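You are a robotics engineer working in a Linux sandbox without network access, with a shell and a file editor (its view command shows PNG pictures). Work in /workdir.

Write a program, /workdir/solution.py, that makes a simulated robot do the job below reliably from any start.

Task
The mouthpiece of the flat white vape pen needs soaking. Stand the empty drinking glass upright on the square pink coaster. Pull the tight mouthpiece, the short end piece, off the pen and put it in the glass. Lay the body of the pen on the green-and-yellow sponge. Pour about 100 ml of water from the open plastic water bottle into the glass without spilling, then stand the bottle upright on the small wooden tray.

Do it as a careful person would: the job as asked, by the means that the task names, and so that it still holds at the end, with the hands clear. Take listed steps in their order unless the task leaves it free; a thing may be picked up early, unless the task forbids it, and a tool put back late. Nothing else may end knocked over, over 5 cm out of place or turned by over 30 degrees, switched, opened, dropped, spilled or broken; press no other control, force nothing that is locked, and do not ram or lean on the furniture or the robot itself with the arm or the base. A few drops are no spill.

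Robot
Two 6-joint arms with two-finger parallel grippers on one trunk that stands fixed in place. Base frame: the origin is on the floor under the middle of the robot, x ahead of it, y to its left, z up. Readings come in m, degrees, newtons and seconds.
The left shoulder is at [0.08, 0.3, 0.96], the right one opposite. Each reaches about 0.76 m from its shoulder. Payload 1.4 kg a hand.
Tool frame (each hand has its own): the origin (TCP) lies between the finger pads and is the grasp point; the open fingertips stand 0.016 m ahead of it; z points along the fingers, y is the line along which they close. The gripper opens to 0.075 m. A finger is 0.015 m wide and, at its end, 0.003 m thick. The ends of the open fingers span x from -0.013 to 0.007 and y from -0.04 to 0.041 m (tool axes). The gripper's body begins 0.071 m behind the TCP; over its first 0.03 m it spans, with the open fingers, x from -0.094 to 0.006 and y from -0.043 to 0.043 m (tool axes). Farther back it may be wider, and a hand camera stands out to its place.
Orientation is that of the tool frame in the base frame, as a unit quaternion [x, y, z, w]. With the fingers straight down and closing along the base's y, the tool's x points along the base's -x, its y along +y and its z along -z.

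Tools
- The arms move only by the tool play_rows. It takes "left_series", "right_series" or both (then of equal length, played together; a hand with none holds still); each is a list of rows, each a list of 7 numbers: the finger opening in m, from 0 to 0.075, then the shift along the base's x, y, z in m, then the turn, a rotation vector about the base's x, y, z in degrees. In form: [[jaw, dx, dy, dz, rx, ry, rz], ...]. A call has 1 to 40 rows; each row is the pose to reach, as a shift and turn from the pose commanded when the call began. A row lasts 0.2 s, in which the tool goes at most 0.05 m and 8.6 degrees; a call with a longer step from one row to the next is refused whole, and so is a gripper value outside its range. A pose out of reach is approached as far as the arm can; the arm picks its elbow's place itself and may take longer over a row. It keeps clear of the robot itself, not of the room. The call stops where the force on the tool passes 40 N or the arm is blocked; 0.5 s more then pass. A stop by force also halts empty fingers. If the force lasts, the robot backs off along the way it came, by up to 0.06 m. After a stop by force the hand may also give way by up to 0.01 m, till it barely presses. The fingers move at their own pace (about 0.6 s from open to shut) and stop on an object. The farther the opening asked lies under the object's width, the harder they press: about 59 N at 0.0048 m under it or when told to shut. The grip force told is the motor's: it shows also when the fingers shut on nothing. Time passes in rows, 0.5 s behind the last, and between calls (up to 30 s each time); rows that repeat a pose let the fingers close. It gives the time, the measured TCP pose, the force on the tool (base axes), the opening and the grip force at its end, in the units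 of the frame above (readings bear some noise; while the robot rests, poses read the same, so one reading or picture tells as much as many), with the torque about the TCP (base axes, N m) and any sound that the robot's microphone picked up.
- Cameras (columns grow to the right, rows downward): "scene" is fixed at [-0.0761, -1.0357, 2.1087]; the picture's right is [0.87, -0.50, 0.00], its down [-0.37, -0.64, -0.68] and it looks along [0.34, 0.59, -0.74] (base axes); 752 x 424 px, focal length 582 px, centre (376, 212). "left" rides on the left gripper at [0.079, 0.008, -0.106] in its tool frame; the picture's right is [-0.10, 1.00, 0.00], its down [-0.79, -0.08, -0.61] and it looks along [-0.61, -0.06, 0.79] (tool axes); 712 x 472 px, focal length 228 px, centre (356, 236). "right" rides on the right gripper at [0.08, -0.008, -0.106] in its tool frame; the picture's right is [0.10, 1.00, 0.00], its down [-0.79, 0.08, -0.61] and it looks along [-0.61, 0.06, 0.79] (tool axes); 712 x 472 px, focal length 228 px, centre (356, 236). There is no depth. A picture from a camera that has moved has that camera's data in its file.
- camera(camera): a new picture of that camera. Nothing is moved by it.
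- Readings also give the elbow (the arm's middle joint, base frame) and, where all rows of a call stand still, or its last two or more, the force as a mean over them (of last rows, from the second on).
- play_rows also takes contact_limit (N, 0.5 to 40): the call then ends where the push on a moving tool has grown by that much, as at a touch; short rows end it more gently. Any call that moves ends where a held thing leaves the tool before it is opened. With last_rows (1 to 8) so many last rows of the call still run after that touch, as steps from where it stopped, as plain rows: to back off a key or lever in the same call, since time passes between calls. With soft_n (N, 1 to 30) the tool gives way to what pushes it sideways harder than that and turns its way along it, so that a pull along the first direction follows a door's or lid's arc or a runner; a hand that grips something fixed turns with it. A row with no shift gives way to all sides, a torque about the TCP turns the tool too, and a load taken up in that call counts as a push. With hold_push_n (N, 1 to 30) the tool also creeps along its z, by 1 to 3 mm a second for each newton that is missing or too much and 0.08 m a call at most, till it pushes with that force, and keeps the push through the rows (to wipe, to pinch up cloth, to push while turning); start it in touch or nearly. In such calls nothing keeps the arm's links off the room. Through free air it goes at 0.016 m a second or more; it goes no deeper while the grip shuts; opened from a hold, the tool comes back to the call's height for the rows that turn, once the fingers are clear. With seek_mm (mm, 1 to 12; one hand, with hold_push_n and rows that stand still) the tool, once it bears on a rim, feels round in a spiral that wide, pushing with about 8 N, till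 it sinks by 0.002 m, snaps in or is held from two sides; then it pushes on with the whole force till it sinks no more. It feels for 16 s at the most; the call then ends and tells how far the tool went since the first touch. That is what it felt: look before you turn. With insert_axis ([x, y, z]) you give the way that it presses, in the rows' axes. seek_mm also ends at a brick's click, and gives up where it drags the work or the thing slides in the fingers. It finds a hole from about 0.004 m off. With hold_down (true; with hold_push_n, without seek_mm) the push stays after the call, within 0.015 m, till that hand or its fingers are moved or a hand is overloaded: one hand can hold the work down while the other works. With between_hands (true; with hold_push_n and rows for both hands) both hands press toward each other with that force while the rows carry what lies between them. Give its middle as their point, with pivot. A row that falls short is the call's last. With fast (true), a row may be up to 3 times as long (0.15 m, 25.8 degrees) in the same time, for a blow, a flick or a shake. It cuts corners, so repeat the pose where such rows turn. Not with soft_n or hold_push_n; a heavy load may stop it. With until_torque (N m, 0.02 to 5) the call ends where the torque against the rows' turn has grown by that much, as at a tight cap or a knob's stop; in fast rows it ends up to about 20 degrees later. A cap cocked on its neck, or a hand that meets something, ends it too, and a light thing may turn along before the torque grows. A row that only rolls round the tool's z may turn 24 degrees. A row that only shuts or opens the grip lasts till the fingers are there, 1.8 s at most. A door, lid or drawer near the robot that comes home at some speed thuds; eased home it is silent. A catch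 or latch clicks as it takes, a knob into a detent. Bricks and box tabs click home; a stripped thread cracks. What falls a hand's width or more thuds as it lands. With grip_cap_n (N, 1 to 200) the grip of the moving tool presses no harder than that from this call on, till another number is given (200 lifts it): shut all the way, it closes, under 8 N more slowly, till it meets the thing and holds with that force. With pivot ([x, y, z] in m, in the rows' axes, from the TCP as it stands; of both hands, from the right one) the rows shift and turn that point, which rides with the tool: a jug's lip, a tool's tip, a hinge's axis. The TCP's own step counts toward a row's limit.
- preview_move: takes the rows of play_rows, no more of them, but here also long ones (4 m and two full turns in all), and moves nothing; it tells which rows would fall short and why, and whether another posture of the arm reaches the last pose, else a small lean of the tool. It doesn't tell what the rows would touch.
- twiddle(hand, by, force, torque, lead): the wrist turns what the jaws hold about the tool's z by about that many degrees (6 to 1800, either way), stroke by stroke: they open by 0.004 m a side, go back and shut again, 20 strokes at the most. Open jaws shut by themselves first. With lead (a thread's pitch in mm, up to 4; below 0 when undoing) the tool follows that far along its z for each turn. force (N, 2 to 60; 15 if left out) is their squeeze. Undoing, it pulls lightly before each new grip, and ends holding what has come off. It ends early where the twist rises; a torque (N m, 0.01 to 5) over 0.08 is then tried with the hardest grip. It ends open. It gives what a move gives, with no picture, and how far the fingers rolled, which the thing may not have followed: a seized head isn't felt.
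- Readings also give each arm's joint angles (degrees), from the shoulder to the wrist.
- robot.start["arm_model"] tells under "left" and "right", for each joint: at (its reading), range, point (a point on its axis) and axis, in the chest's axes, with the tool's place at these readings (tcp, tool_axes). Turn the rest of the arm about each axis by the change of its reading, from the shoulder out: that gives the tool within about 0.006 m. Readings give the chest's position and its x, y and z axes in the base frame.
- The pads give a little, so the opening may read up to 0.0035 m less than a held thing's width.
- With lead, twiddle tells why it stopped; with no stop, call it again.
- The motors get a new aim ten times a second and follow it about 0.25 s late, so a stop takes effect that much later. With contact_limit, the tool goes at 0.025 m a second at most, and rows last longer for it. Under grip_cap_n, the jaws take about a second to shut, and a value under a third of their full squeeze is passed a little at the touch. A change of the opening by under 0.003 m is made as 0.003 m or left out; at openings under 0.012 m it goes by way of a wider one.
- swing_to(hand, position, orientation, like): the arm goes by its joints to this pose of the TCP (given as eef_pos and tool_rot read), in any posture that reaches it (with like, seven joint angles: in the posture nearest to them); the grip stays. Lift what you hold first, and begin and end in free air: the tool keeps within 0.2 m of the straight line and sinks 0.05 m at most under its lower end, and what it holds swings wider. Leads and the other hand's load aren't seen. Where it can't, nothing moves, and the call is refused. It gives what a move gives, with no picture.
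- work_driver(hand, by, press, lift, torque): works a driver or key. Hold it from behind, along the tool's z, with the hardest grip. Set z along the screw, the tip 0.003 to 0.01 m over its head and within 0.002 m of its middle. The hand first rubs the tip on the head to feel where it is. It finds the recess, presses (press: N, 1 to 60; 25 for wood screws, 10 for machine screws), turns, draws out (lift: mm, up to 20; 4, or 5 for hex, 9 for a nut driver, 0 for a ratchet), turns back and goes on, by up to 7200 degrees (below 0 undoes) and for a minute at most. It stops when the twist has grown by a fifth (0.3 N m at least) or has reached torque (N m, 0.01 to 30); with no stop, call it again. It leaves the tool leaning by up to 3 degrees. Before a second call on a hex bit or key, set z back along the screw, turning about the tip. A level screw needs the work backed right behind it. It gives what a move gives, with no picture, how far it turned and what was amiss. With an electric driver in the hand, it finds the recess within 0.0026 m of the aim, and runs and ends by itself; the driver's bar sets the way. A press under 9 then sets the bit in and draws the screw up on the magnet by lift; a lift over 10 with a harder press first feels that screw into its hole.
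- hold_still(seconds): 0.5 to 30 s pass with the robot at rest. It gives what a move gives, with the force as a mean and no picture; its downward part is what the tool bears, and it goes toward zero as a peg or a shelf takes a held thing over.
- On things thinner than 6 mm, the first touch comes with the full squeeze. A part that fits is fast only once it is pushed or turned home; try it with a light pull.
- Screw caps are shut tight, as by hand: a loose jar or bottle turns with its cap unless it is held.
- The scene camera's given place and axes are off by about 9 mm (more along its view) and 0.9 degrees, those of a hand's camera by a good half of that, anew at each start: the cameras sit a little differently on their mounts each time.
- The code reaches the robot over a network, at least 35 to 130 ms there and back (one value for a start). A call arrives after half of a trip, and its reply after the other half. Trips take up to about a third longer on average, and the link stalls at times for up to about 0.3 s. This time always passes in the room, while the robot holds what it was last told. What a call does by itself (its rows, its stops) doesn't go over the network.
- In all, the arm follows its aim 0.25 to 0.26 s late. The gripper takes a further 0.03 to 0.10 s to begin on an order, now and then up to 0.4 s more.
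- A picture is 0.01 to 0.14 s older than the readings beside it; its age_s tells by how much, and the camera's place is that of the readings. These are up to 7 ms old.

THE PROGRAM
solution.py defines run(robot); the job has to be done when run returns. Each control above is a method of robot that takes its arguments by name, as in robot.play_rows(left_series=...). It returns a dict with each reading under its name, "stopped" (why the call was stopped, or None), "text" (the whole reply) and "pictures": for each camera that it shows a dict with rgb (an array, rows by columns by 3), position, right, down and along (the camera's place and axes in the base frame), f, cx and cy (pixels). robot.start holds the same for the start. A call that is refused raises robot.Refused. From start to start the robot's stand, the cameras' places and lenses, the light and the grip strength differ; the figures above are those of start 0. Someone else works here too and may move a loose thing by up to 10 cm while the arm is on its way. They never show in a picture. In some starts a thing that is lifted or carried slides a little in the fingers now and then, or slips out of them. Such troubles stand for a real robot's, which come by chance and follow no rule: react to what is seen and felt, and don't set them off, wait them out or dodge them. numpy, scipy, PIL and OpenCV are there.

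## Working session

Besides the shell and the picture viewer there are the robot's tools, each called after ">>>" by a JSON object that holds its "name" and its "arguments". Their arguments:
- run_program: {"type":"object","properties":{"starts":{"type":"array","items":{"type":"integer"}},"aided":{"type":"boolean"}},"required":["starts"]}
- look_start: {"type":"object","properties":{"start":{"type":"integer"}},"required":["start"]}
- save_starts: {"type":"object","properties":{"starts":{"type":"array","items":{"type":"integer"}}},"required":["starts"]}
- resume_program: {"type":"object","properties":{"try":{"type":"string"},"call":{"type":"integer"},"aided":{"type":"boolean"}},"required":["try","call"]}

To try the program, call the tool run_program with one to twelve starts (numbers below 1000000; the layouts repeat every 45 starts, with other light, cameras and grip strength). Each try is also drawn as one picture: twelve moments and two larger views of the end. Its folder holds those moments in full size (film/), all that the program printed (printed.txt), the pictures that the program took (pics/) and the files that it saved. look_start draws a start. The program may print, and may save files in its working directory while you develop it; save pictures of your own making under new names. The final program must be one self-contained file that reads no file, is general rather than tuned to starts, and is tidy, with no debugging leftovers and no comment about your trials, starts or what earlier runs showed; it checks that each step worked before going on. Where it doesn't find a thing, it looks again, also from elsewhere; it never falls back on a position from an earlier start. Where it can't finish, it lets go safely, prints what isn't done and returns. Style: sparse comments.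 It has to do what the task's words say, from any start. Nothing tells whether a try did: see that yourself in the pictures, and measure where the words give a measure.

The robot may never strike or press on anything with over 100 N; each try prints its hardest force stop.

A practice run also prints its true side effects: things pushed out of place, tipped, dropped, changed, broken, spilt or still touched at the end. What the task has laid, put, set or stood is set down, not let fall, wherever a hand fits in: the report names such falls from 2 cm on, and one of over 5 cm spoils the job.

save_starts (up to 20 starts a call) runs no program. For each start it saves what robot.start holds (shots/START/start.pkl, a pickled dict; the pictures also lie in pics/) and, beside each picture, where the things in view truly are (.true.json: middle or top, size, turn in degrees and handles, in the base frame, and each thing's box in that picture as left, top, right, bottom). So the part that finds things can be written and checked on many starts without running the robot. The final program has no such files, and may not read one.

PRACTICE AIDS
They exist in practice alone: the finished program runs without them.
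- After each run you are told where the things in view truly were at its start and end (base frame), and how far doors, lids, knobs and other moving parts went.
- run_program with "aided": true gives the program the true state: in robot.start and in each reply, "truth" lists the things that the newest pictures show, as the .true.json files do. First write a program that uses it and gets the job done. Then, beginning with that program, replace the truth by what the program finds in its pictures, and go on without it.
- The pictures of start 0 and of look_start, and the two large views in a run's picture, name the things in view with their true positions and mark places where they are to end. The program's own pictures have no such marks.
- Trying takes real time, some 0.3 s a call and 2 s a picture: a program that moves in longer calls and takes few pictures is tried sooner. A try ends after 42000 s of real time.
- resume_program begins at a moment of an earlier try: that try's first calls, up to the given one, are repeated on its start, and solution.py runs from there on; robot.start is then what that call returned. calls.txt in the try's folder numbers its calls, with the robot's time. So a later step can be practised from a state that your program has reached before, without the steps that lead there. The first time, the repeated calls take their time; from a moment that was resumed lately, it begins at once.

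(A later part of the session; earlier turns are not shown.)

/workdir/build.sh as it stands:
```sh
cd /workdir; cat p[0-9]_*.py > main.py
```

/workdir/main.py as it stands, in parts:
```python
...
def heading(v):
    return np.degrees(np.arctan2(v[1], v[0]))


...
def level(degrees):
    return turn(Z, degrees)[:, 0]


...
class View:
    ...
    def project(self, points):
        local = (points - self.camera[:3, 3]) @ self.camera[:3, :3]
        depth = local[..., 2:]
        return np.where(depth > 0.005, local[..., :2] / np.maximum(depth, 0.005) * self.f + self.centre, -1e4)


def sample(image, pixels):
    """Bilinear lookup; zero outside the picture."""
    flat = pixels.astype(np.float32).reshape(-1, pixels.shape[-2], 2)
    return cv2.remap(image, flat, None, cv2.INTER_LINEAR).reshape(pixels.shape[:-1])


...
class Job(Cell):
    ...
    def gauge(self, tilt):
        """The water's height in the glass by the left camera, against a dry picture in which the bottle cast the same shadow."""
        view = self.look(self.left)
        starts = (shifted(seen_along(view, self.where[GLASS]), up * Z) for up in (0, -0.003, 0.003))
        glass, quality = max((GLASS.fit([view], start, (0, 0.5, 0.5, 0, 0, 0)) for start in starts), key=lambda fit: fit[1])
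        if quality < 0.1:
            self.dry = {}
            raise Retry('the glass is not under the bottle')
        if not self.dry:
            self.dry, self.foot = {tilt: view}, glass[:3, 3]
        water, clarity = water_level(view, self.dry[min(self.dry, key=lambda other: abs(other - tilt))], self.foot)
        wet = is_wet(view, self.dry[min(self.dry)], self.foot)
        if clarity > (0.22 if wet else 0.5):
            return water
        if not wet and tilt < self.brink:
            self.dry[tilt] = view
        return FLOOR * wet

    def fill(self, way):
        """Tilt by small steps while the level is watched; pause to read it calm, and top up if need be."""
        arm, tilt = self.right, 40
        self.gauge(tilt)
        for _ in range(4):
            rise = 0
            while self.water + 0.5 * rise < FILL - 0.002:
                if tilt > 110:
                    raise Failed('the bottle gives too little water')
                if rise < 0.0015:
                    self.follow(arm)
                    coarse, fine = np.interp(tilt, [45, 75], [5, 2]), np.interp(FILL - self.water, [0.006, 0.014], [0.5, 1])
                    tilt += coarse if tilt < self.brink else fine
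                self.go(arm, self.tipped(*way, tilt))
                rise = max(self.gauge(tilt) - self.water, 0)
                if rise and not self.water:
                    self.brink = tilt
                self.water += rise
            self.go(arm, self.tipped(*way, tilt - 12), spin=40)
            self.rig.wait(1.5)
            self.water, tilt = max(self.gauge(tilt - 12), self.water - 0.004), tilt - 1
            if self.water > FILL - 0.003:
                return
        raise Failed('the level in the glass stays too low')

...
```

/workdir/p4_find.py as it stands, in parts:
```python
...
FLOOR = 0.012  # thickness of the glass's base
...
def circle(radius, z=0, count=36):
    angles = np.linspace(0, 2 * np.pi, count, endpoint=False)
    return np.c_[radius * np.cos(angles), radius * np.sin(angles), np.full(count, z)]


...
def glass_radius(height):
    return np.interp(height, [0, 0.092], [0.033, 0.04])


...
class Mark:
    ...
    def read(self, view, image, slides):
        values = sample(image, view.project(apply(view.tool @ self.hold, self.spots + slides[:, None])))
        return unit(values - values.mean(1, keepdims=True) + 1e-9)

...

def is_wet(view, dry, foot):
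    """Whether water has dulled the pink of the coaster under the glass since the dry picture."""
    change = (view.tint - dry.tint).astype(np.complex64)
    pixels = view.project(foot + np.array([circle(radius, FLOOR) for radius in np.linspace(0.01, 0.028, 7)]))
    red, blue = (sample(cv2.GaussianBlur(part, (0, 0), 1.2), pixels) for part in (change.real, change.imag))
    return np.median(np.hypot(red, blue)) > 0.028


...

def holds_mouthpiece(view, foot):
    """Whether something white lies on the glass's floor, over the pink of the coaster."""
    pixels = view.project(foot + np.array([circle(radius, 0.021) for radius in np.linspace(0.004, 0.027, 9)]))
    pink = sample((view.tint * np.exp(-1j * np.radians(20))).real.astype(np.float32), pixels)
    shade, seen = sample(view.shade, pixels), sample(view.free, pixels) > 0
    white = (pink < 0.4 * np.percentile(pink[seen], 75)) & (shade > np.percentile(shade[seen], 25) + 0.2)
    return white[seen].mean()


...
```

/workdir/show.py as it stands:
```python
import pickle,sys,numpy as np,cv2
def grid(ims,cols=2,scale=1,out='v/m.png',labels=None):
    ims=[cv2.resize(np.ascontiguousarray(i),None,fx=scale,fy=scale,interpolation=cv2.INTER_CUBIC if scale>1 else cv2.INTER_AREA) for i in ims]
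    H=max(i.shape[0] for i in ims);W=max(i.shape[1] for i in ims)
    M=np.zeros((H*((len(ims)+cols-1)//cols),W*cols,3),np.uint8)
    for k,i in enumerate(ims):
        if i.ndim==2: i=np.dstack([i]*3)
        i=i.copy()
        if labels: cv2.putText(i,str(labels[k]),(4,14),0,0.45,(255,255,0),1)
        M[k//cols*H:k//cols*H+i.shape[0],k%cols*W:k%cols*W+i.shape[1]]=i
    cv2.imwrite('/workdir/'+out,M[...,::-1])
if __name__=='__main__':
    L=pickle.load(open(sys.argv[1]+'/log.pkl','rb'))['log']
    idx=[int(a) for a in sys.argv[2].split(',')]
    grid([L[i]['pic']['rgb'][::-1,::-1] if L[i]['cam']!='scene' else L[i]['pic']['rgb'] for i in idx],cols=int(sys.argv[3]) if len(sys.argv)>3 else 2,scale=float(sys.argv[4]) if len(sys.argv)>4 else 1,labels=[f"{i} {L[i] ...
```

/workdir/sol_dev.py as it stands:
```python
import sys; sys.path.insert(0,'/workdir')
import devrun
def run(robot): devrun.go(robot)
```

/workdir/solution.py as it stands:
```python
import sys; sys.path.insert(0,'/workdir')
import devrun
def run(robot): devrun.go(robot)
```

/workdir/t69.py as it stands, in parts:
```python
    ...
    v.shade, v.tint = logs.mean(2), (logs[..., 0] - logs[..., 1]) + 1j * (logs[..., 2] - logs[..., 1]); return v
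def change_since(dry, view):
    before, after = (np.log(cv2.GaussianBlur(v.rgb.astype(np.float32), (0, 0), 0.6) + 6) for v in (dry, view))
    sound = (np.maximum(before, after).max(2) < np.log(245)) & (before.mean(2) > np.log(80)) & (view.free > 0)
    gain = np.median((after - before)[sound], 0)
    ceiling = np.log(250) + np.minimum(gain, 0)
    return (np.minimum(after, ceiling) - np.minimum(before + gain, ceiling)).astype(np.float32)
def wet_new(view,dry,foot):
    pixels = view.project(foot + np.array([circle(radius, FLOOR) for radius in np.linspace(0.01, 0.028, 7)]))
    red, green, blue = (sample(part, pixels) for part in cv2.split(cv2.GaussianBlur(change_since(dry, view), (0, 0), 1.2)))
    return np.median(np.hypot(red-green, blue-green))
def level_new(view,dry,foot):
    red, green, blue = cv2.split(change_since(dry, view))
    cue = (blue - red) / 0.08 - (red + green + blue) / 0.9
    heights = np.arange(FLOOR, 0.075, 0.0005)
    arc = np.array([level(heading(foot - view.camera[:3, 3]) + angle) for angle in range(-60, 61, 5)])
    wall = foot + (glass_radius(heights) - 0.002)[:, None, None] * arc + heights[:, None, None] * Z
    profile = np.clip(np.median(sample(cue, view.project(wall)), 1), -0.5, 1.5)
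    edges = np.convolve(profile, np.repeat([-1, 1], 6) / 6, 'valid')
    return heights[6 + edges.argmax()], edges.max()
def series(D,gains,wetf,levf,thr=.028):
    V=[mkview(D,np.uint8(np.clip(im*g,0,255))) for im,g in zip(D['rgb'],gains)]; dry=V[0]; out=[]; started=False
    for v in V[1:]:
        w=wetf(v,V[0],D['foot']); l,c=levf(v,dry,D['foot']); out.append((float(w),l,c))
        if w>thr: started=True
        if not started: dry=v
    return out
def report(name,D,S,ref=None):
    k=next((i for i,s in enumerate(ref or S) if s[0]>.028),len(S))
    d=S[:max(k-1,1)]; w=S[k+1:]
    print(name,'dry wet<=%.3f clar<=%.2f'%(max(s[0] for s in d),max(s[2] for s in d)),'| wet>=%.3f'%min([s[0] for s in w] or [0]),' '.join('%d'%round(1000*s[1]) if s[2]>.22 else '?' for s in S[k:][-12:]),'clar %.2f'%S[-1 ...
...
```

```bash
cd /workdir && python - <<'E'
import re
s=open('p4_find.py').read()
a=s.index('def is_wet('); b=s.index('def holds_mouthpiece')
new='''def change_since(dry, view):
    """Log ratio of two pictures from one place, by colour, with their exposures matched and highlights cut off alike."""
    before, after = (np.log(cv2.GaussianBlur(v.rgb.astype(np.float32), (0, 0), 0.6) + 6) for v in (dry, view))
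    sound = (np.maximum(before, after).max(2) < np.log(245)) & (before.mean(2) > np.log(80)) & (view.free > 0)
    gain = np.median((after - before)[sound], 0)
    ceiling = np.log(250) + np.minimum(gain, 0)
    return (np.minimum(after, ceiling) - np.minimum(before + gain, ceiling)).astype(np.float32)


def is_wet(view, dry, foot):
    """Whether water has dulled the pink of the coaster under the glass since the dry picture."""
    pixels = view.project(foot + np.array([circle(radius, FLOOR) for radius in np.linspace(0.01, 0.028, 7)]))
    red, green, blue = (sample(part, pixels) for part in cv2.split(cv2.GaussianBlur(change_since(dry, view), (0, 0), 1.2)))
    return np.median(np.hypot(red - green, blue - green)) > 0.03


def water_level(view, dry, foot):
    """Up to what height the glass's far wall has turned darker and bluer than in the dry picture, and how clear that edge is."""
    red, green, blue = cv2.split(change_since(dry, view))
    cue = (blue - red) / 0.08 - (red + green + blue) / 0.9
    heights = np.arange(FLOOR, 0.075, 0.0005)
    arc = np.array([level(heading(foot - view.camera[:3, 3]) + angle) for angle in range(-60, 61, 5)])
    wall = foot + (glass_radius(heights) - 0.002)[:, None, None] * arc + heights[:, None, None] * Z
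    profile = np.clip(np.median(sample(cue, view.project(wall)), 1), -0.5, 1.5)
    edges = np.convolve(profile, np.repeat([-1, 1], 6) / 6, 'valid')
    return heights[6 + edges.argmax()], edges.max()


'''
open('p4_find.py','w').write(s[:a]+new+s[b:])
E
ls runs | tail -30; grep -n "class View" -A45 p*.py | head -90; cat rep.py
```

```text
027_start31
027_start32
027_start33
028_start31
028_start33
029_start31
029_start34
029_start35
030_start31
030_start33
030_start34
031_start38
031_start39
031_start40
031_start41
031_start42
031_start43
032_start135
032_start136
032_start137
032_start138
032_start139
032_start140
032_start141
032_start142
032_start143
032_start144
032_start145
032_start146
033_start144
p3_calib.py:9:class View:
p3_calib.py-10-    """A hand camera's picture together with the arm's state."""
p3_calib.py-11-
p3_calib.py-12-    def __init__(self, arm, picture):
p3_calib.py-13-        self.arm, self.q, self.opening = arm, arm.q, arm.opening
p3_calib.py-14-        self.rgb = picture['rgb']
p3_calib.py-15-        self.f, self.centre = picture['f'], np.array([picture['cx'], picture['cy']]) - 0.5
p3_calib.py-16-        smooth = cv2.GaussianBlur(self.rgb.astype(np.float32), (0, 0), 0.6) + 6
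p3_calib.py-17-        bright = smooth.sum(2)
p3_calib.py-18-        logs = np.log(smooth / np.median(smooth[bright >= np.percentile(bright, 70)], 0))
p3_calib.py-19-        self.shade, self.tint = logs.mean(2), (logs[..., 0] - logs[..., 1]) + 1j * (logs[..., 2] - logs[..., 1])
p3_calib.py-20-        self.locate()
p3_calib.py-21-
p3_calib.py-22-    def locate(self):
p3_calib.py-23-        self.tool = self.arm.actual(self.q)[0]
p3_calib.py-24-        self.camera = self.tool @ self.arm.mount
p3_calib.py-25-        hidden = np.zeros(self.rgb.shape[:2], np.uint8)
p3_calib.py-26-        body = list(itertools.product((-0.09, 0.007), (-0.05, 0.05), (-0.061, -0.09)))
p3_calib.py-27-        motor = list(itertools.product((-0.07, -0.02), (-0.033, 0.033), (-0.07, -0.16)))
p3_calib.py-28-        for part in [body, motor] + [np.vstack([finger_outline(side, self.opening), [
p3_calib.py-29-                (x, side * (self.opening / 2 + y), -0.065) for x in (-0.09, 0.007) for y in (0, 0.027)]]) for side in (1, -1)]:
p3_calib.py-30-            corners = self.project(apply(self.tool, part))
p3_calib.py-31-            cv2.fillConvexPoly(hidden, cv2.convexHull(np.round(corners).astype(np.int32)), 1)
p3_calib.py-32-        self.free = 1 - cv2.dilate(hidden, np.ones((5, 5), np.uint8))
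p3_calib.py-33-        self.free[:2] = self.free[-2:] = self.free[:, :2] = self.free[:, -2:] = 0
p3_calib.py-34-
p3_calib.py-35-    def project(self, points):
p3_calib.py-36-        local = (points - self.camera[:3, 3]) @ self.camera[:3, :3]
p3_calib.py-37-        depth = local[..., 2:]
p3_calib.py-38-        return np.where(depth > 0.005, local[..., :2] / np.maximum(depth, 0.005) * self.f + self.centre, -1e4)
p3_calib.py-39-
p3_calib.py-40-
p3_calib.py-41-def sample(image, pixels):
p3_calib.py-42-    """Bilinear lookup; zero outside the picture."""
p3_calib.py-43-    flat = pixels.astype(np.float32).reshape(-1, pixels.shape[-2], 2)
p3_calib.py-44-    return cv2.remap(image, flat, None, cv2.INTER_LINEAR).reshape(pixels.shape[:-1])
p3_calib.py-45-
p3_calib.py-46-
p3_calib.py-47-def along(line, count):
p3_calib.py-48-    """Evenly spread points on each piece of a polyline, with their directions."""
p3_calib.py-49-    line = np.asarray(line, float)
p3_calib.py-50-    share = (np.arange(count) + 0.5)[:, None, None] / count
p3_calib.py-51-    step = np.diff(line, axis=0)
p3_calib.py-52-    return (line[:-1] + share * step).reshape(-1, 3), np.tile(unit(step), (count, 1))
p3_calib.py-53-
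p3_calib.py-54-
"""short report of dev runs"""
import sys,re,glob
for run in sorted(glob.glob(f'runs/{sys.argv[1]}_*')):
    L=open(run+'/log.txt').read(); g=lambda p:re.findall(p,L); S=g(r'\[(\d+)\] slide (\d+) q(\S+)')
    print(run[5:],'cal',g(r'cal (\d+ \S+)'),'big glances',[x for x in g(r'\[(\d+)\] glance (.*?) (\d+|inf) ') if float(x[2])>9],
      'REC',[(a,b[-95:-45] if len(b)>95 else b) for a,b in g(r'\[(\d+)\] RECOVER (.*)')],'slides',[(a,int(b),q) for k,(a,b,q) in enumerate(S) if abs(int(b)-int(S[k-1][1] if k else 0))>2 or float(q)<.7],'minq',min([q for a,b,q in S] or [0]),'pull',g(r'pull (\d+)'),'white',g(r'holds_mouthpiece (\S+)'),'sponge',g(r'lies_on_sponge (\S+)'),
      'rim',g(r'rim (\S+) (\[.*\])')[:1],min(g(r'rim (\S+) ') or [0]),'lev',[round(1000*float(x)) if float(c)>.22 else '?' for x,c,w in g(r'water_level (\S+) (\S+) (\S+)') if w=='True' or float(c)>.5],'dryclar',max([c for x,c,w in g(r'water_level (\S+) (\S+) (\S+)') if w!='True'] or [0]),'tilt',g(r'tilt (\S+)')[-1:],open(run+'/printed.txt').read()[-150:].strip())
```

```bash
cd /workdir && for d in runs/03[01]*; do echo $d; [ -f $d/log.txt ] && grep -E "water_level|tilt" $d/log.txt | awk '{ if ($2=="water_level") {l=$3; c=$4; w=substr($5,1,1)} else printf "%s:%d/%s%s ", $3, l*1000, c, w } END {print ""}'; done
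```

```text
runs/030_start31

runs/030_start33
45.0:34/0.06F 50.0:48/0.09F 54.5:31/0.03F 58.6:57/0.03F 62.2:32/0.05F 65.5:30/0.05F 68.4:22/0.04F 71.1:30/0.04F 73.5:54/0.04F 75.6:56/0.05F 77.6:51/0.03F 79.6:15/0.04F 81.6:15/0.09F 83.6:29/0.07T 83.6:22/0.66T 83.6:25/0.54T 83.6:27/0.31T 83.6:27/0.59T 84.6:32/0.58T 84.6:32/0.43T 45.0:38/1.03T 49.0:38/1.08T 53.6:38/1.04T 57.7:38/1.04T 61.5:38/1.04T 64.8:38/1.06T 67.8:38/1.1T 70.6:38/1.1T 73.0:38/1.13T 75.2:38/1.09T 77.2:38/1.13T 79.2:38/1.13T 81.2:38/1.19T 83.2:38/1.16T 85.2:38/1.14T 85.7:42/1.17T 
runs/030_start34

runs/031_start38
40:15/0.0F 45.0:36/0.09F 50.0:51/0.04F 54.5:54/0.09F 58.6:30/0.1F 62.2:32/0.09F 65.5:57/0.06F 68.4:29/0.11F 71.1:34/0.13F 73.5:17/0.09F 75.6:33/0.12F 77.6:19/0.07F 79.6:66/0.08F 81.6:18/0.2T 81.6:18/0.37T 81.6:24/0.64T 81.6:26/0.55T 81.6:27/0.87T 82.6:26/0.51T 83.6:29/0.78T 83.6:32/1.03T 83.6:35/1.07T 83.6:37/1.04T 83.6:38/0.94T 84.1:39/0.97T 84.6:40/1.01T 72.6:42/1.09T 
runs/031_start39
40:15/0.0F 45.0:37/0.04F 50.0:31/0.03F 54.5:30/0.04F 58.6:64/0.05F 62.2:30/0.04F 65.5:50/0.04F 68.4:56/0.04F 71.1:24/0.05F 73.5:35/0.03F 75.6:58/0.03F 77.6:22/0.04F 79.6:58/0.04F 81.6:16/0.12T 81.6:20/0.26T 81.6:22/0.39T 81.6:22/0.31T 82.6:25/0.78T 82.6:28/0.89T 82.6:31/0.41T 82.6:30/0.59T 83.4:34/0.65T 83.4:35/0.72T 84.0:37/0.53T 84.0:39/1.08T 84.0:42/0.92T 72.0:41/1.04T 
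runs/031_start40
40:15/0.0F 45.0:32/0.05F 50.0:17/0.06F 54.5:27/0.05F 58.6:48/0.05F 62.2:17/0.05F 65.5:32/0.04F 68.4:30/0.04F 71.1:34/0.05F 73.5:69/0.04F 75.6:50/0.03F 77.6:33/0.04F 79.6:29/0.09F 81.6:16/0.16T 81.6:16/0.13T 82.6:23/0.79T 82.6:26/0.92T 82.6:29/0.72T 82.6:28/0.73T 83.6:34/0.83T 83.6:34/0.94T 84.2:37/1.07T 84.2:38/1.01T 84.2:38/0.92T 84.7:40/0.97T 72.7:43/1.06T 
runs/031_start41
40:15/0.0F 45.0:30/0.08F 50.0:34/0.1F 54.5:63/0.06F 58.6:31/0.13F 62.2:26/0.09F 65.5:20/0.09F 68.4:31/0.08F 71.1:40/0.07F 73.5:28/0.09F 75.6:61/0.07F 77.6:29/0.13F 79.6:50/0.08F 81.6:69/0.08F 83.6:22/0.16F 85.6:57/0.07F 87.6:21/0.13T 87.6:22/0.42T 87.6:25/0.55T 87.6:24/0.71T 88.6:30/0.48T 88.6:28/0.62T 89.5:31/0.9T 90.3:35/1.08T 90.3:38/1.12T 90.3:42/1.15T 78.3:42/1.08T 
runs/031_start42
40:15/0.0F 45.0:48/0.06F 50.0:24/0.03F 54.5:51/0.03F 58.6:25/0.04F 62.2:33/0.03F 65.5:61/0.04F 68.4:32/0.03F 71.1:35/0.04F 73.5:29/0.04F 75.6:62/0.03F 77.6:26/0.04F 79.6:19/0.03F 81.6:26/0.03F 83.6:21/0.05F 85.6:15/0.08T 85.6:19/0.15T 86.6:24/0.48T 86.6:26/0.61T 86.6:30/0.83T 86.6:29/0.74T 87.5:32/0.45T 88.3:36/0.86T 88.3:39/1.03T 76.3:41/0.97T 
runs/031_start43
40:15/0.0F 45.0:28/0.06F 50.0:16/0.07F 54.5:17/0.09F 58.6:49/0.08F 62.2:26/0.1F 65.5:54/0.07F 68.4:34/0.1F 71.1:25/0.11F 73.5:72/0.06F 75.6:33/0.08F 77.6:29/0.08F 79.6:23/0.12F 81.6:58/0.07F 83.6:17/0.13F 85.6:20/0.15T 85.6:22/0.59T 85.6:24/0.77T 85.6:27/0.51T 85.6:28/0.91T 86.6:30/0.63T 86.6:32/0.81T 86.6:36/0.52T 86.6:37/1.04T 87.1:37/1.03T 87.6:38/0.69T 87.6:43/0.67T 75.6:43/1.11T 
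```

```bash
cd /workdir && python - <<'E'
s=open('p6_job.py').read()
s=s.replace('''        if not wet and tilt < self.brink:
            self.dry[tilt] = view
        return FLOOR * wet
''','''        if not wet:
            self.dry[tilt], self.water, self.brink = view, 0, np.inf
        return FLOOR * wet
''')
s=s.replace('''                if tilt > 110:
''','''                if tilt > min(self.brink + 15, 110):
''')
s=s.replace('''            self.water, tilt = max(self.gauge(tilt - 12), self.water - 0.004), tilt - 1
''','''            calm, tilt = self.gauge(tilt - 12), tilt - 1
            self.water = calm if calm > FLOOR else max(self.water - 0.004, 0)
''')
open('p6_job.py','w').write(s)
E
sh build.sh; python -c "import main"; cp sol_dev.py solution.py; diff main.py old/main_031.py
```

```text
728,736d727
< def change_since(dry, view):
<     """Log ratio of two pictures from one place, by colour, with their exposures matched and highlights cut off alike."""
<     before, after = (np.log(cv2.GaussianBlur(v.rgb.astype(np.float32), (0, 0), 0.6) + 6) for v in (dry, view))
<     sound = (np.maximum(before, after).max(2) < np.log(245)) & (before.mean(2) > np.log(80)) & (view.free > 0)
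<     gain = np.median((after - before)[sound], 0)
<     ceiling = np.log(250) + np.minimum(gain, 0)
<     return (np.minimum(after, ceiling) - np.minimum(before + gain, ceiling)).astype(np.float32)
< 
< 
738a730
>     change = (view.tint - dry.tint).astype(np.complex64)
740,741c732,733
<     red, green, blue = (sample(part, pixels) for part in cv2.split(cv2.GaussianBlur(change_since(dry, view), (0, 0), 1.2)))
<     return np.median(np.hypot(red - green, blue - green)) > 0.03
---
>     red, blue = (sample(cv2.GaussianBlur(part, (0, 0), 1.2), pixels) for part in (change.real, change.imag))
>     return np.median(np.hypot(red, blue)) > 0.028
746,747c738,739
<     red, green, blue = cv2.split(change_since(dry, view))
<     cue = (blue - red) / 0.08 - (red + green + blue) / 0.9
---
>     change = view.tint - dry.tint
>     cue = ((dry.shade - view.shade) / 0.3 + (change.imag - change.real) / 0.08).astype(np.float32)
1399,1400c1391,1392
<         if not wet:
<             self.dry[tilt], self.water, self.brink = view, 0, np.inf
---
>         if not wet and tilt < self.brink:
>             self.dry[tilt] = view
1410c1402
<                 if tilt > min(self.brink + 15, 110):
---
>                 if tilt > 110:
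1423,1424c1415
<             calm, tilt = self.gauge(tilt - 12), tilt - 1
<             self.water = calm if calm > FLOOR else max(self.water - 0.004, 0)
---
>             self.water, tilt = max(self.gauge(tilt - 12), self.water - 0.004), tilt - 1
```

>>> {"name": "run_program", "arguments": {"starts": [144]}}

```text
start 144: the program ran to its end; ended at 295 s after 249 calls; force stops 0; side effects: none; picture: runs/034_start144/film.png
truly, at the start (base frame, m): drinking glass middle [0.53, -0.22, 0.796], turned -90.0 degrees; coaster middle [0.66, -0.1, 0.752], turned -90.0 degrees; vape pen middle [0.509, 0.282, 0.756], turned 68.0 degrees; vape mouthpiece middle [0.559, 0.262, 0.756], turned 68.0 degrees; sponge middle [0.5, -0.09, 0.766]; water bottle middle [0.67, -0.26, 0.856], turned -90.0 degrees; wooden tray middle [0.53, -0.35, 0.756], turned 0.0 degrees; end of the coiled cable middle [0.446, 0.368, 0.756], turned -79.0 degrees; studio headphones middle [0.532, 0.095, 0.792], turned -66.0 degrees; headphone cable middle [0.443, 0.3, 0.655]; chequered mouse pad middle [0.584, 0.522, 0.751], turned -91.0 degrees; B5 piano key middle [0.705, 0.306, 0.792], turned to -0.0 degrees (shut 0.0, open 3.0); A5 piano key middle [0.706, 0.331, 0.792], turned to -0.0 degrees (shut 0.0, open 3.0); computer mouse middle [0.554, 0.563, 0.763], turned -89.0 degrees; G5 piano key middle [0.707, 0.357, 0.792], turned to -0.0 degrees (shut 0.0, open 3.0); C6 piano key middle [0.714, 0.285, 0.792], turned to -0.0 degrees (shut 0.0, open 3.0)
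truly, at the end (base frame, m): drinking glass middle [0.659, -0.102, 0.8], turned -71.0 degrees; coaster middle [0.66, -0.1, 0.752], turned -90.0 degrees; vape pen middle [0.496, -0.091, 0.788], turned 33.0 degrees; sponge middle [0.499, -0.09, 0.766]; water bottle middle [0.532, -0.351, 0.86], turned -103.0 degrees; wooden tray middle [0.53, -0.35, 0.756], turned 0.0 degrees; end of the coiled cable middle [0.446, 0.368, 0.756], turned -79.0 degrees; studio headphones middle [0.532, 0.095, 0.792], turned -66.0 degrees; headphone cable middle [0.443, 0.3, 0.655]; B5 piano key middle [0.705, 0.306, 0.792], turned to -0.0 degrees (shut 0.0, open 3.0); A5 piano key middle [0.706, 0.331, 0.792], turned to -0.0 degrees (shut 0.0, open 3.0); C6 piano key middle [0.714, 0.285, 0.792], turned to -0.0 degrees (shut 0.0, open 3.0)
truly, parts that move: B5 piano key turns from 0 (shut) to 3 (open) degrees: -0 at the start, -0 to -0 on the way, -0 at the end; A5 piano key turns from 0 (shut) to 3 (open) degrees: -0 at the start, -0 to -0 on the way, -0 at the end; G5 piano key turns from 0 (shut) to 3 (open) degrees: -0 at the start, -0 to -0 on the way, -0 at the end; C6 piano key turns from 0 (shut) to 3 (open) degrees: -0 at the start, -0 to -0 on the way, -0 at the end; menu mouse button slides from 0 (shut) to 1 (open) mm: -0 at the start, -0 to -0 on the way, -0 at the end; main mouse button slides from 0 (shut) to 1 (open) mm: -0 at the start, -0 to -0 on the way, -0 at the end; E5 piano key turns from 0 (shut) to 3 (open) degrees: -0 at the start, -0 to -0 on the way, -0 at the end; F5 piano key turns from 0 (shut) to 3 (open) degrees: -0 at the start, -0 to -0 on the way, -0 at the end
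Done; the water stands 43 mm over the foot of the glass
```

```bash
cd /workdir && python rep.py 034; for d in runs/034*; do grep -E "water_level|tilt" $d/log.txt | awk '{ if ($2=="water_level") {l=$3; c=$4; w=substr($5,1,1)} else printf "%s:%d/%s%s ", $3, l*1000, c, w } END {print ""}'; done; cat t66.py; python t66.py 034
```

```text
034_start144 cal ['345 0.28'] big glances [] REC [] slides [] minq 0.87 pull ['0'] white ['0.2623'] sponge ['0.0'] rim [] 0 lev ['?', '?', '?', 22, 26, 28, 30, 31, 30, 33, 35, 36, 36, 38, 40, 42] dryclar 0.3 tilt ['73.5'] Done; the water stands 43 mm over the foot of the glass
40:15/0.0F 45.0:22/0.05F 50.0:19/0.07F 54.5:59/0.3F 58.6:25/0.1F 62.2:18/0.06F 65.5:63/0.07F 68.4:22/0.05F 71.1:18/0.06F 73.5:23/0.06F 75.6:46/0.03F 77.6:45/0.08F 79.6:39/0.04F 81.6:42/0.07T 81.6:60/0.1T 82.6:19/0.22T 83.6:21/0.56T 83.6:26/0.79T 83.6:28/0.5T 83.6:29/0.89T 83.6:31/0.76T 83.6:30/0.69T 84.5:33/0.67T 84.5:35/0.83T 84.5:36/0.89T 85.0:36/0.75T 85.5:38/0.9T 85.5:40/0.67T 73.5:42/1.26T 
import sys,glob,re,cv2,numpy as np
from show import grid
ims=[];labs=[]
for r in sorted(glob.glob(f'runs/{sys.argv[1]}_*')):
    L=[l for l in open(r+'/calls.txt') if re.match(r'\s*\d',l)]
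    k=max(i for i,l in enumerate(L) if 'hold_still' in l)
    n=sum('camera' in l for l in L[:k+2])
    files=[f for f in sorted(glob.glob(r+'/pics/*.png'),key=lambda f:int(f.split('/')[-1].split('_')[0])) if '/000_' not in f and 'scene' not in f]
    im=cv2.imread(files[n-1])[::-1,::-1,::-1]
    ims.append(np.ascontiguousarray(im[170:370,256:456])); labs.append(r[-3:]+' '+files[n-1][-9:-4])
grid(ims,cols=4,scale=1.5,labels=labs)
```

View /workdir/runs/034_start144/film.png

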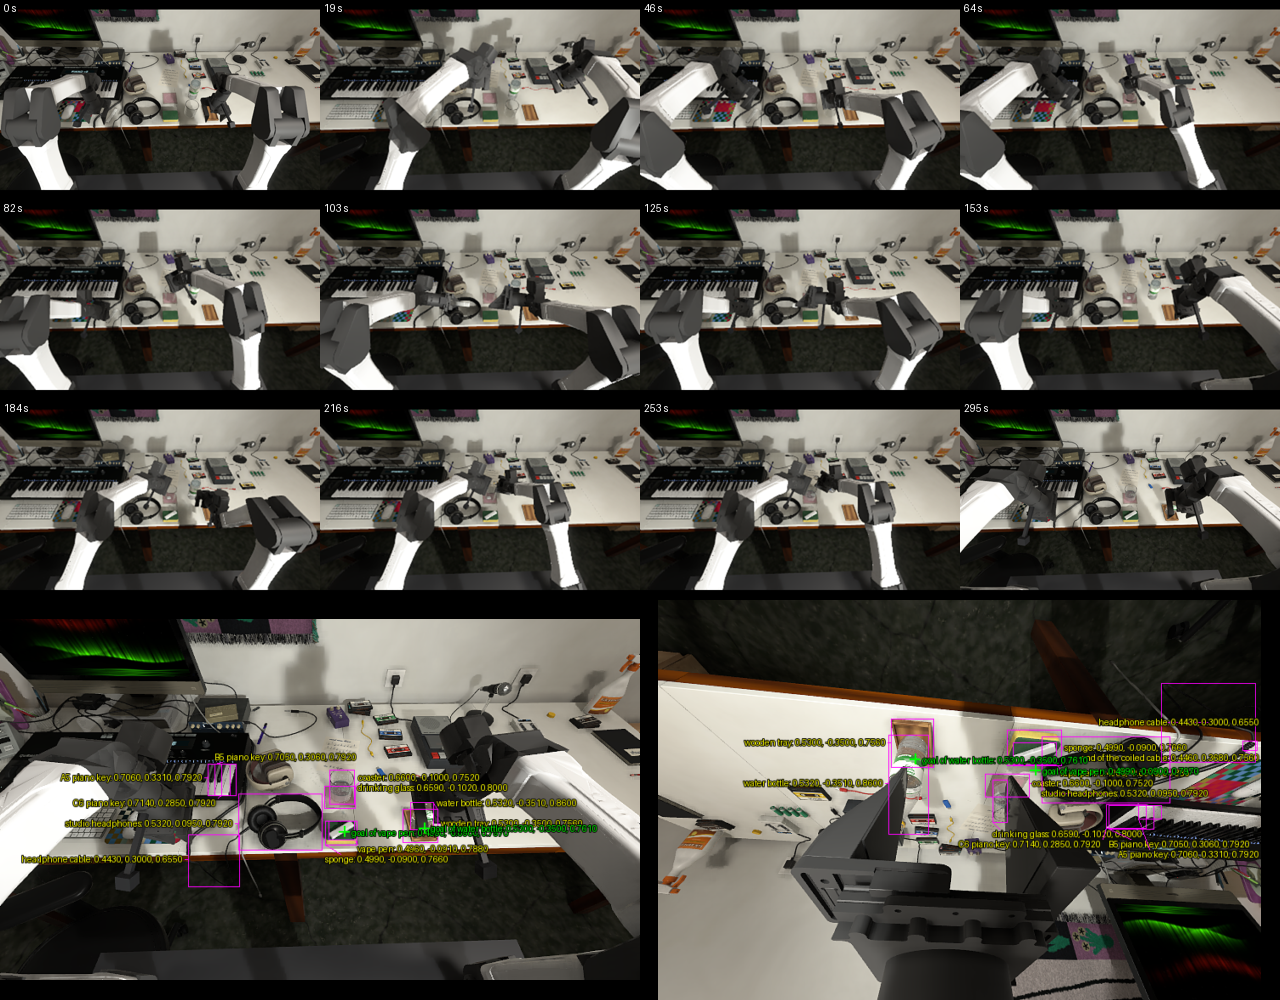

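View /workdir/v/m.png

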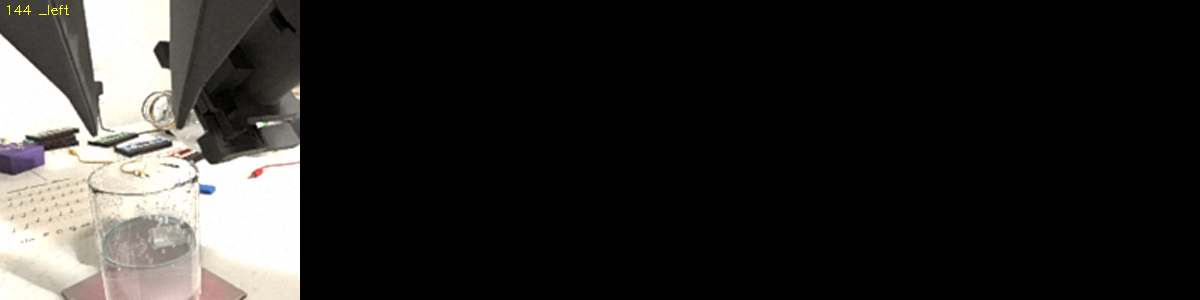

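```bash
cd /workdir && cat lv.py show.py; grep -E "water_level" runs/034_start144/log.txt | awk '{print $1}' | tr -d '\n'
```

```text
"""load the views of a dev run"""
import main as m, pickle, glob, cv2, numpy as np, sys
np.set_printoptions(precision=2,suppress=True,linewidth=170)
from show import grid
def load(run):
    arms,V,where,extra=pickle.load(open(run+'/views.pkl','rb'))
    files=[f for f in sorted(glob.glob(run+'/pics/*.png'),key=lambda f:int(f.split('/')[-1].split('_')[0])) if '/000_' not in f and 'scene' not in f]
    out={}
    for v,f in zip(V,files):
        class A: pass
        arm=v.arm; keep=arm.q,arm.opening; arm.q,arm.opening=v.q,v.opening
        w=m.View(arm,dict(rgb=cv2.imread(f)[...,::-1].copy(),f=v.f,cx=v.centre[0]+.5,cy=v.centre[1]+.5)); arm.q,arm.opening=keep
        w.camera,w.tool,w.n=v.camera,v.tool,v.n; out[v.n]=w
    return arms,out,where,extra
if __name__=='__main__':
    arms,V,where,extra=load(sys.argv[1]); print(list(V)[20:])
    idx=[int(a) for a in sys.argv[2].split(',')]; idx=[list(V)[i] if i<0 else i for i in idx]
    grid([V[i].rgb[::-1,::-1] for i in idx],cols=int(sys.argv[3]),scale=float(sys.argv[4]),labels=[f'{i} {V[i].arm.name}' for i in idx])
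import pickle,sys,numpy as np,cv2
def grid(ims,cols=2,scale=1,out='v/m.png',labels=None):
    ims=[cv2.resize(np.ascontiguousarray(i),None,fx=scale,fy=scale,interpolation=cv2.INTER_CUBIC if scale>1 else cv2.INTER_AREA) for i in ims]
    H=max(i.shape[0] for i in ims);W=max(i.shape[1] for i in ims)
    M=np.zeros((H*((len(ims)+cols-1)//cols),W*cols,3),np.uint8)
    for k,i in enumerate(ims):
        if i.ndim==2: i=np.dstack([i]*3)
        i=i.copy()
        if labels: cv2.putText(i,str(labels[k]),(4,14),0,0.45,(255,255,0),1)
        M[k//cols*H:k//cols*H+i.shape[0],k%cols*W:k%cols*W+i.shape[1]]=i
    cv2.imwrite('/workdir/'+out,M[...,::-1])
if __name__=='__main__':
    L=pickle.load(open(sys.argv[1]+'/log.pkl','rb'))['log']
    idx=[int(a) for a in sys.argv[2].split(',')]
    grid([L[i]['pic']['rgb'][::-1,::-1] if L[i]['cam']!='scene' else L[i]['pic']['rgb'] for i in idx],cols=int(sys.argv[3]) if len(sys.argv)>3 else 2,scale=float(sys.argv[4]) if len(sys.argv)>4 else 1,labels=[f"{i} {L[i]['cam']} {L[i]['tag']}" for i in idx])
[142][145][148][151][154][157][160][163][166][169][172][175][178][181][183][186][189][191][193][195][197][199][202][204][206][209][212][214][217]
```

```bash
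cd /workdir && sh build.sh && cp main.py solution.py && cp main.py old/main_035.py
```

```text
(no output)
```

>>> {"name": "run_program", "arguments": {"starts": [147,148,149,150,151,152,153,154,155,156,157,158]}}

```text
start 147: the program ran to its end; ended at 285 s after 253 calls; force stops 0; side effects: none; picture: runs/035_start147/film.png
truly, at the start (base frame, m): drinking glass middle [0.53, -0.27, 0.796], turned -90.0 degrees; coaster middle [0.66, -0.15, 0.752], turned -90.0 degrees; vape pen middle [0.509, 0.232, 0.756], turned 68.0 degrees; vape mouthpiece middle [0.559, 0.212, 0.756], turned 68.0 degrees; sponge middle [0.5, -0.14, 0.766]; water bottle middle [0.67, -0.31, 0.856], turned -90.0 degrees; wooden tray middle [0.53, -0.4, 0.756], turned 0.0 degrees; end of the coiled cable middle [0.446, 0.318, 0.756], turned -79.0 degrees; headphone cable middle [0.443, 0.25, 0.655]; studio headphones middle [0.532, 0.045, 0.792], turned -66.0 degrees; computer mouse middle [0.554, 0.513, 0.763], turned -89.0 degrees; chequered mouse pad middle [0.584, 0.472, 0.751], turned -91.0 degrees; menu mouse button middle [0.587, 0.5, 0.764], slid to -0.0 (shut 0.0, open 0.001); main mouse button middle [0.587, 0.527, 0.763], slid to -0.0 (shut 0.0, open 0.001); G5 piano key middle [0.707, 0.307, 0.792], turned to -0.0 degrees (shut 0.0, open 3.0); A5 piano key middle [0.706, 0.281, 0.792], turned to -0.0 degrees (shut 0.0, open 3.0)
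truly, at the end (base frame, m): drinking glass middle [0.661, -0.146, 0.8], turned -86.0 degrees; coaster middle [0.66, -0.15, 0.752], turned -90.0 degrees; vape pen middle [0.501, -0.143, 0.788], turned 45.0 degrees; sponge middle [0.501, -0.141, 0.766]; water bottle middle [0.534, -0.401, 0.86], turned -101.0 degrees; wooden tray middle [0.53, -0.4, 0.756], turned 0.0 degrees; end of the coiled cable middle [0.446, 0.318, 0.756], turned -79.0 degrees; studio headphones middle [0.532, 0.045, 0.792], turned -66.0 degrees; headphone cable middle [0.443, 0.25, 0.655]; computer mouse middle [0.554, 0.513, 0.763], turned -89.0 degrees; chequered mouse pad middle [0.584, 0.472, 0.751], turned -91.0 degrees; menu mouse button middle [0.587, 0.5, 0.764], slid to -0.0 (shut 0.0, open 0.001); B5 piano key middle [0.705, 0.256, 0.792], turned to -0.0 degrees (shut 0.0, open 3.0); A5 piano key middle [0.706, 0.281, 0.792], turned to -0.0 degrees (shut 0.0, open 3.0); G5 piano key middle [0.707, 0.307, 0.792], turned to -0.0 degrees (shut 0.0, open 3.0); F5 piano key middle [0.707, 0.332, 0.792], turned to -0.0 degrees (shut 0.0, open 3.0)
truly, parts that move: menu mouse button slides from 0 (shut) to 1 (open) mm: -0 at the start, -0 to -0 on the way, -0 at the end; main mouse button slides from 0 (shut) to 1 (open) mm: -0 at the start, -0 to -0 on the way, -0 at the end; G5 piano key turns from 0 (shut) to 3 (open) degrees: -0 at the start, -0 to -0 on the way, -0 at the end; A5 piano key turns from 0 (shut) to 3 (open) degrees: -0 at the start, -0 to -0 on the way, -0 at the end; B4 piano key turns from 0 (shut) to 3 (open) degrees: -0 at the start, -0 to -0 on the way, -0 at the end; C5 piano key turns from 0 (shut) to 3 (open) degrees: -0 at the start, -0 to -0 on the way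, -0 at the end; A4 piano key turns from 0 (shut) to 3 (open) degrees: -0 at the start, -0 to -0 on the way, -0 at the end; right arrow key slides from 0 (shut) to 1 (open) mm: -0 at the start, -0 to -0 on the way, -0 at the end
Done; the water stands 41 mm over the foot of the glass

start 148: the program ran to its end; ended at 273 s after 245 calls; force stops 0; side effects: none; picture: runs/035_start148/film.png
truly, at the start (base frame, m): drinking glass middle [0.53, -0.22, 0.796], turned -90.0 degrees; coaster middle [0.66, -0.1, 0.752], turned -90.0 degrees; vape pen middle [0.509, 0.282, 0.756], turned 68.0 degrees; vape mouthpiece middle [0.559, 0.262, 0.756], turned 68.0 degrees; sponge middle [0.5, -0.09, 0.766]; water bottle middle [0.67, -0.26, 0.856], turned -90.0 degrees; wooden tray middle [0.53, -0.35, 0.756], turned 0.0 degrees; end of the coiled cable middle [0.446, 0.368, 0.756], turned -79.0 degrees; headphone cable middle [0.443, 0.3, 0.655]; studio headphones middle [0.532, 0.095, 0.792], turned -66.0 degrees; chequered mouse pad middle [0.584, 0.522, 0.751], turned -91.0 degrees; B5 piano key middle [0.705, 0.306, 0.792], turned to -0.0 degrees (shut 0.0, open 3.0); A5 piano key middle [0.706, 0.331, 0.792], turned to -0.0 degrees (shut 0.0, open 3.0); computer mouse middle [0.554, 0.563, 0.763], turned -89.0 degrees; G5 piano key middle [0.707, 0.357, 0.792], turned to -0.0 degrees (shut 0.0, open 3.0); C6 piano key middle [0.714, 0.285, 0.792], turned to -0.0 degrees (shut 0.0, open 3.0)
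truly, at the end (base frame, m): drinking glass middle [0.657, -0.102, 0.8], turned -81.0 degrees; coaster middle [0.66, -0.1, 0.752], turned -90.0 degrees; vape pen middle [0.501, -0.089, 0.788], turned 32.0 degrees; sponge middle [0.499, -0.09, 0.766]; water bottle middle [0.53, -0.353, 0.86], turned -100.0 degrees; wooden tray middle [0.53, -0.35, 0.756], turned 0.0 degrees; end of the coiled cable middle [0.446, 0.368, 0.756], turned -79.0 degrees; studio headphones middle [0.532, 0.095, 0.792], turned -66.0 degrees; headphone cable middle [0.443, 0.3, 0.655]; B5 piano key middle [0.705, 0.306, 0.792], turned to -0.0 degrees (shut 0.0, open 3.0); A5 piano key middle [0.706, 0.331, 0.792], turned to -0.0 degrees (shut 0.0, open 3.0); C6 piano key middle [0.714, 0.285, 0.792], turned to -0.0 degrees (shut 0.0, open 3.0)
truly, parts that move: B5 piano key turns from 0 (shut) to 3 (open) degrees: -0 at the start, -0 to -0 on the way, -0 at the end; A5 piano key turns from 0 (shut) to 3 (open) degrees: -0 at the start, -0 to -0 on the way, -0 at the end; G5 piano key turns from 0 (shut) to 3 (open) degrees: -0 at the start, -0 to -0 on the way, -0 at the end; C6 piano key turns from 0 (shut) to 3 (open) degrees: -0 at the start, -0 to -0 on the way, -0 at the end; menu mouse button slides from 0 (shut) to 1 (open) mm: -0 at the start, -0 to -0 on the way, -0 at the end; main mouse button slides from 0 (shut) to 1 (open) mm: -0 at the start, -0 to -0 on the way, -0 at the end; E5 piano key turns from 0 (shut) to 3 (open) degrees: -0 at the start, -0 to -0 on the way, -0 at the end; D5 piano key turns from 0 (shut) to 3 (open) degrees: -0 at the start, -0 to -0 on the way, -0 at the end
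Done; the water stands 43 mm over the foot of the glass

start 149: the program ran to its end; ended at 292 s after 252 calls; force stops 0; side effects: none; picture: runs/035_start149/film.png
truly, at the start (base frame, m): drinking glass middle [0.48, -0.17, 0.796], turned -90.0 degrees; coaster middle [0.61, -0.05, 0.752], turned -90.0 degrees; vape pen middle [0.459, 0.332, 0.756], turned 68.0 degrees; vape mouthpiece middle [0.509, 0.312, 0.756], turned 68.0 degrees; sponge middle [0.45, -0.04, 0.766]; water bottle middle [0.62, -0.21, 0.856], turned -90.0 degrees; wooden tray middle [0.48, -0.3, 0.756], turned 0.0 degrees; end of the coiled cable middle [0.396, 0.418, 0.756], turned -79.0 degrees; studio headphones middle [0.482, 0.145, 0.792], turned -66.0 degrees; headphone cable middle [0.393, 0.35, 0.655]; B5 piano key middle [0.655, 0.356, 0.792], turned to -0.0 degrees (shut 0.0, open 3.0); C6 piano key middle [0.664, 0.335, 0.792], turned to -0.0 degrees (shut 0.0, open 3.0); A5 piano key middle [0.656, 0.381, 0.792], turned to -0.0 degrees (shut 0.0, open 3.0); G5 piano key middle [0.657, 0.407, 0.792], turned to -0.0 degrees (shut 0.0, open 3.0); F5 piano key middle [0.657, 0.432, 0.792], turned to -0.0 degrees (shut 0.0, open 3.0); A sharp 5 piano key middle [0.692, 0.366, 0.798], turned to -0.0 degrees (shut 0.0, open 3.0)
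truly, at the end (base frame, m): drinking glass middle [0.614, -0.051, 0.8], turned -88.0 degrees; coaster middle [0.61, -0.05, 0.752], turned -90.0 degrees; vape pen middle [0.447, -0.037, 0.788], turned -11.0 degrees; sponge middle [0.45, -0.04, 0.766]; water bottle middle [0.476, -0.3, 0.86], turned -99.0 degrees; wooden tray middle [0.48, -0.3, 0.756], turned 0.0 degrees; studio headphones middle [0.482, 0.145, 0.792], turned -66.0 degrees; headphone cable middle [0.393, 0.35, 0.655]; B5 piano key middle [0.655, 0.356, 0.792], turned to -0.0 degrees (shut 0.0, open 3.0); C6 piano key middle [0.664, 0.335, 0.792], turned to -0.0 degrees (shut 0.0, open 3.0); A5 piano key middle [0.656, 0.381, 0.792], turned to -0.0 degrees (shut 0.0, open 3.0); G5 piano key middle [0.657, 0.407, 0.792], turned to -0.0 degrees (shut 0.0, open 3.0); F5 piano key middle [0.657, 0.432, 0.792], turned to -0.0 degrees (shut 0.0, open 3.0); A sharp 5 piano key middle [0.692, 0.366, 0.798], turned to -0.0 degrees (shut 0.0, open 3.0); E5 piano key middle [0.659, 0.451, 0.792], turned to -0.0 degrees (shut 0.0, open 3.0); coiled headphone cable middle [0.684, 0.325, 0.758]
truly, parts that move: B5 piano key turns from 0 (shut) to 3 (open) degrees: -0 at the start, -0 to -0 on the way, -0 at the end; C6 piano key turns from 0 (shut) to 3 (open) degrees: -0 at the start, -0 to -0 on the way, -0 at the end; A5 piano key turns from 0 (shut) to 3 (open) degrees: -0 at the start, -0 to -0 on the way, -0 at the end; G5 piano key turns from 0 (shut) to 3 (open) degrees: -0 at the start, -0 to -0 on the way, -0 at the end; F5 piano key turns from 0 (shut) to 3 (open) degrees: -0 at the start, -0 to -0 on the way, -0 at the end; A sharp 5 piano key turns from 0 (shut) to 3 (open) degrees: -0 at the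 start, -0 to -0 on the way, -0 at the end; E5 piano key turns from 0 (shut) to 3 (open) degrees: -0 at the start, -0 to -0 on the way, -0 at the end; D5 piano key turns from 0 (shut) to 3 (open) degrees: -0 at the start, -0 to -0 on the way, -0 at the end
Done; the water stands 40 mm over the foot of the glass

start 150: the program ran to its end; ended at 349 s after 295 calls; force stops 0; side effects: none; picture: runs/035_start150/film.png
truly, at the start (base frame, m): drinking glass middle [0.48, -0.22, 0.796], turned -90.0 degrees; coaster middle [0.61, -0.1, 0.752], turned -90.0 degrees; vape pen middle [0.459, 0.282, 0.756], turned 68.0 degrees; vape mouthpiece middle [0.509, 0.262, 0.756], turned 68.0 degrees; sponge middle [0.45, -0.09, 0.766]; water bottle middle [0.62, -0.26, 0.856], turned -90.0 degrees; wooden tray middle [0.48, -0.35, 0.756], turned 0.0 degrees; end of the coiled cable middle [0.396, 0.368, 0.756], turned -79.0 degrees; studio headphones middle [0.482, 0.095, 0.792], turned -66.0 degrees; headphone cable middle [0.393, 0.3, 0.655]; B5 piano key middle [0.655, 0.306, 0.792], turned to -0.0 degrees (shut 0.0, open 3.0); A5 piano key middle [0.656, 0.331, 0.792], turned to -0.0 degrees (shut 0.0, open 3.0); G5 piano key middle [0.657, 0.357, 0.792], turned to -0.0 degrees (shut 0.0, open 3.0); C6 piano key middle [0.664, 0.285, 0.792], turned to -0.0 degrees (shut 0.0, open 3.0); F5 piano key middle [0.657, 0.382, 0.792], turned to -0.0 degrees (shut 0.0, open 3.0); chequered mouse pad middle [0.534, 0.522, 0.751], turned -91.0 degrees
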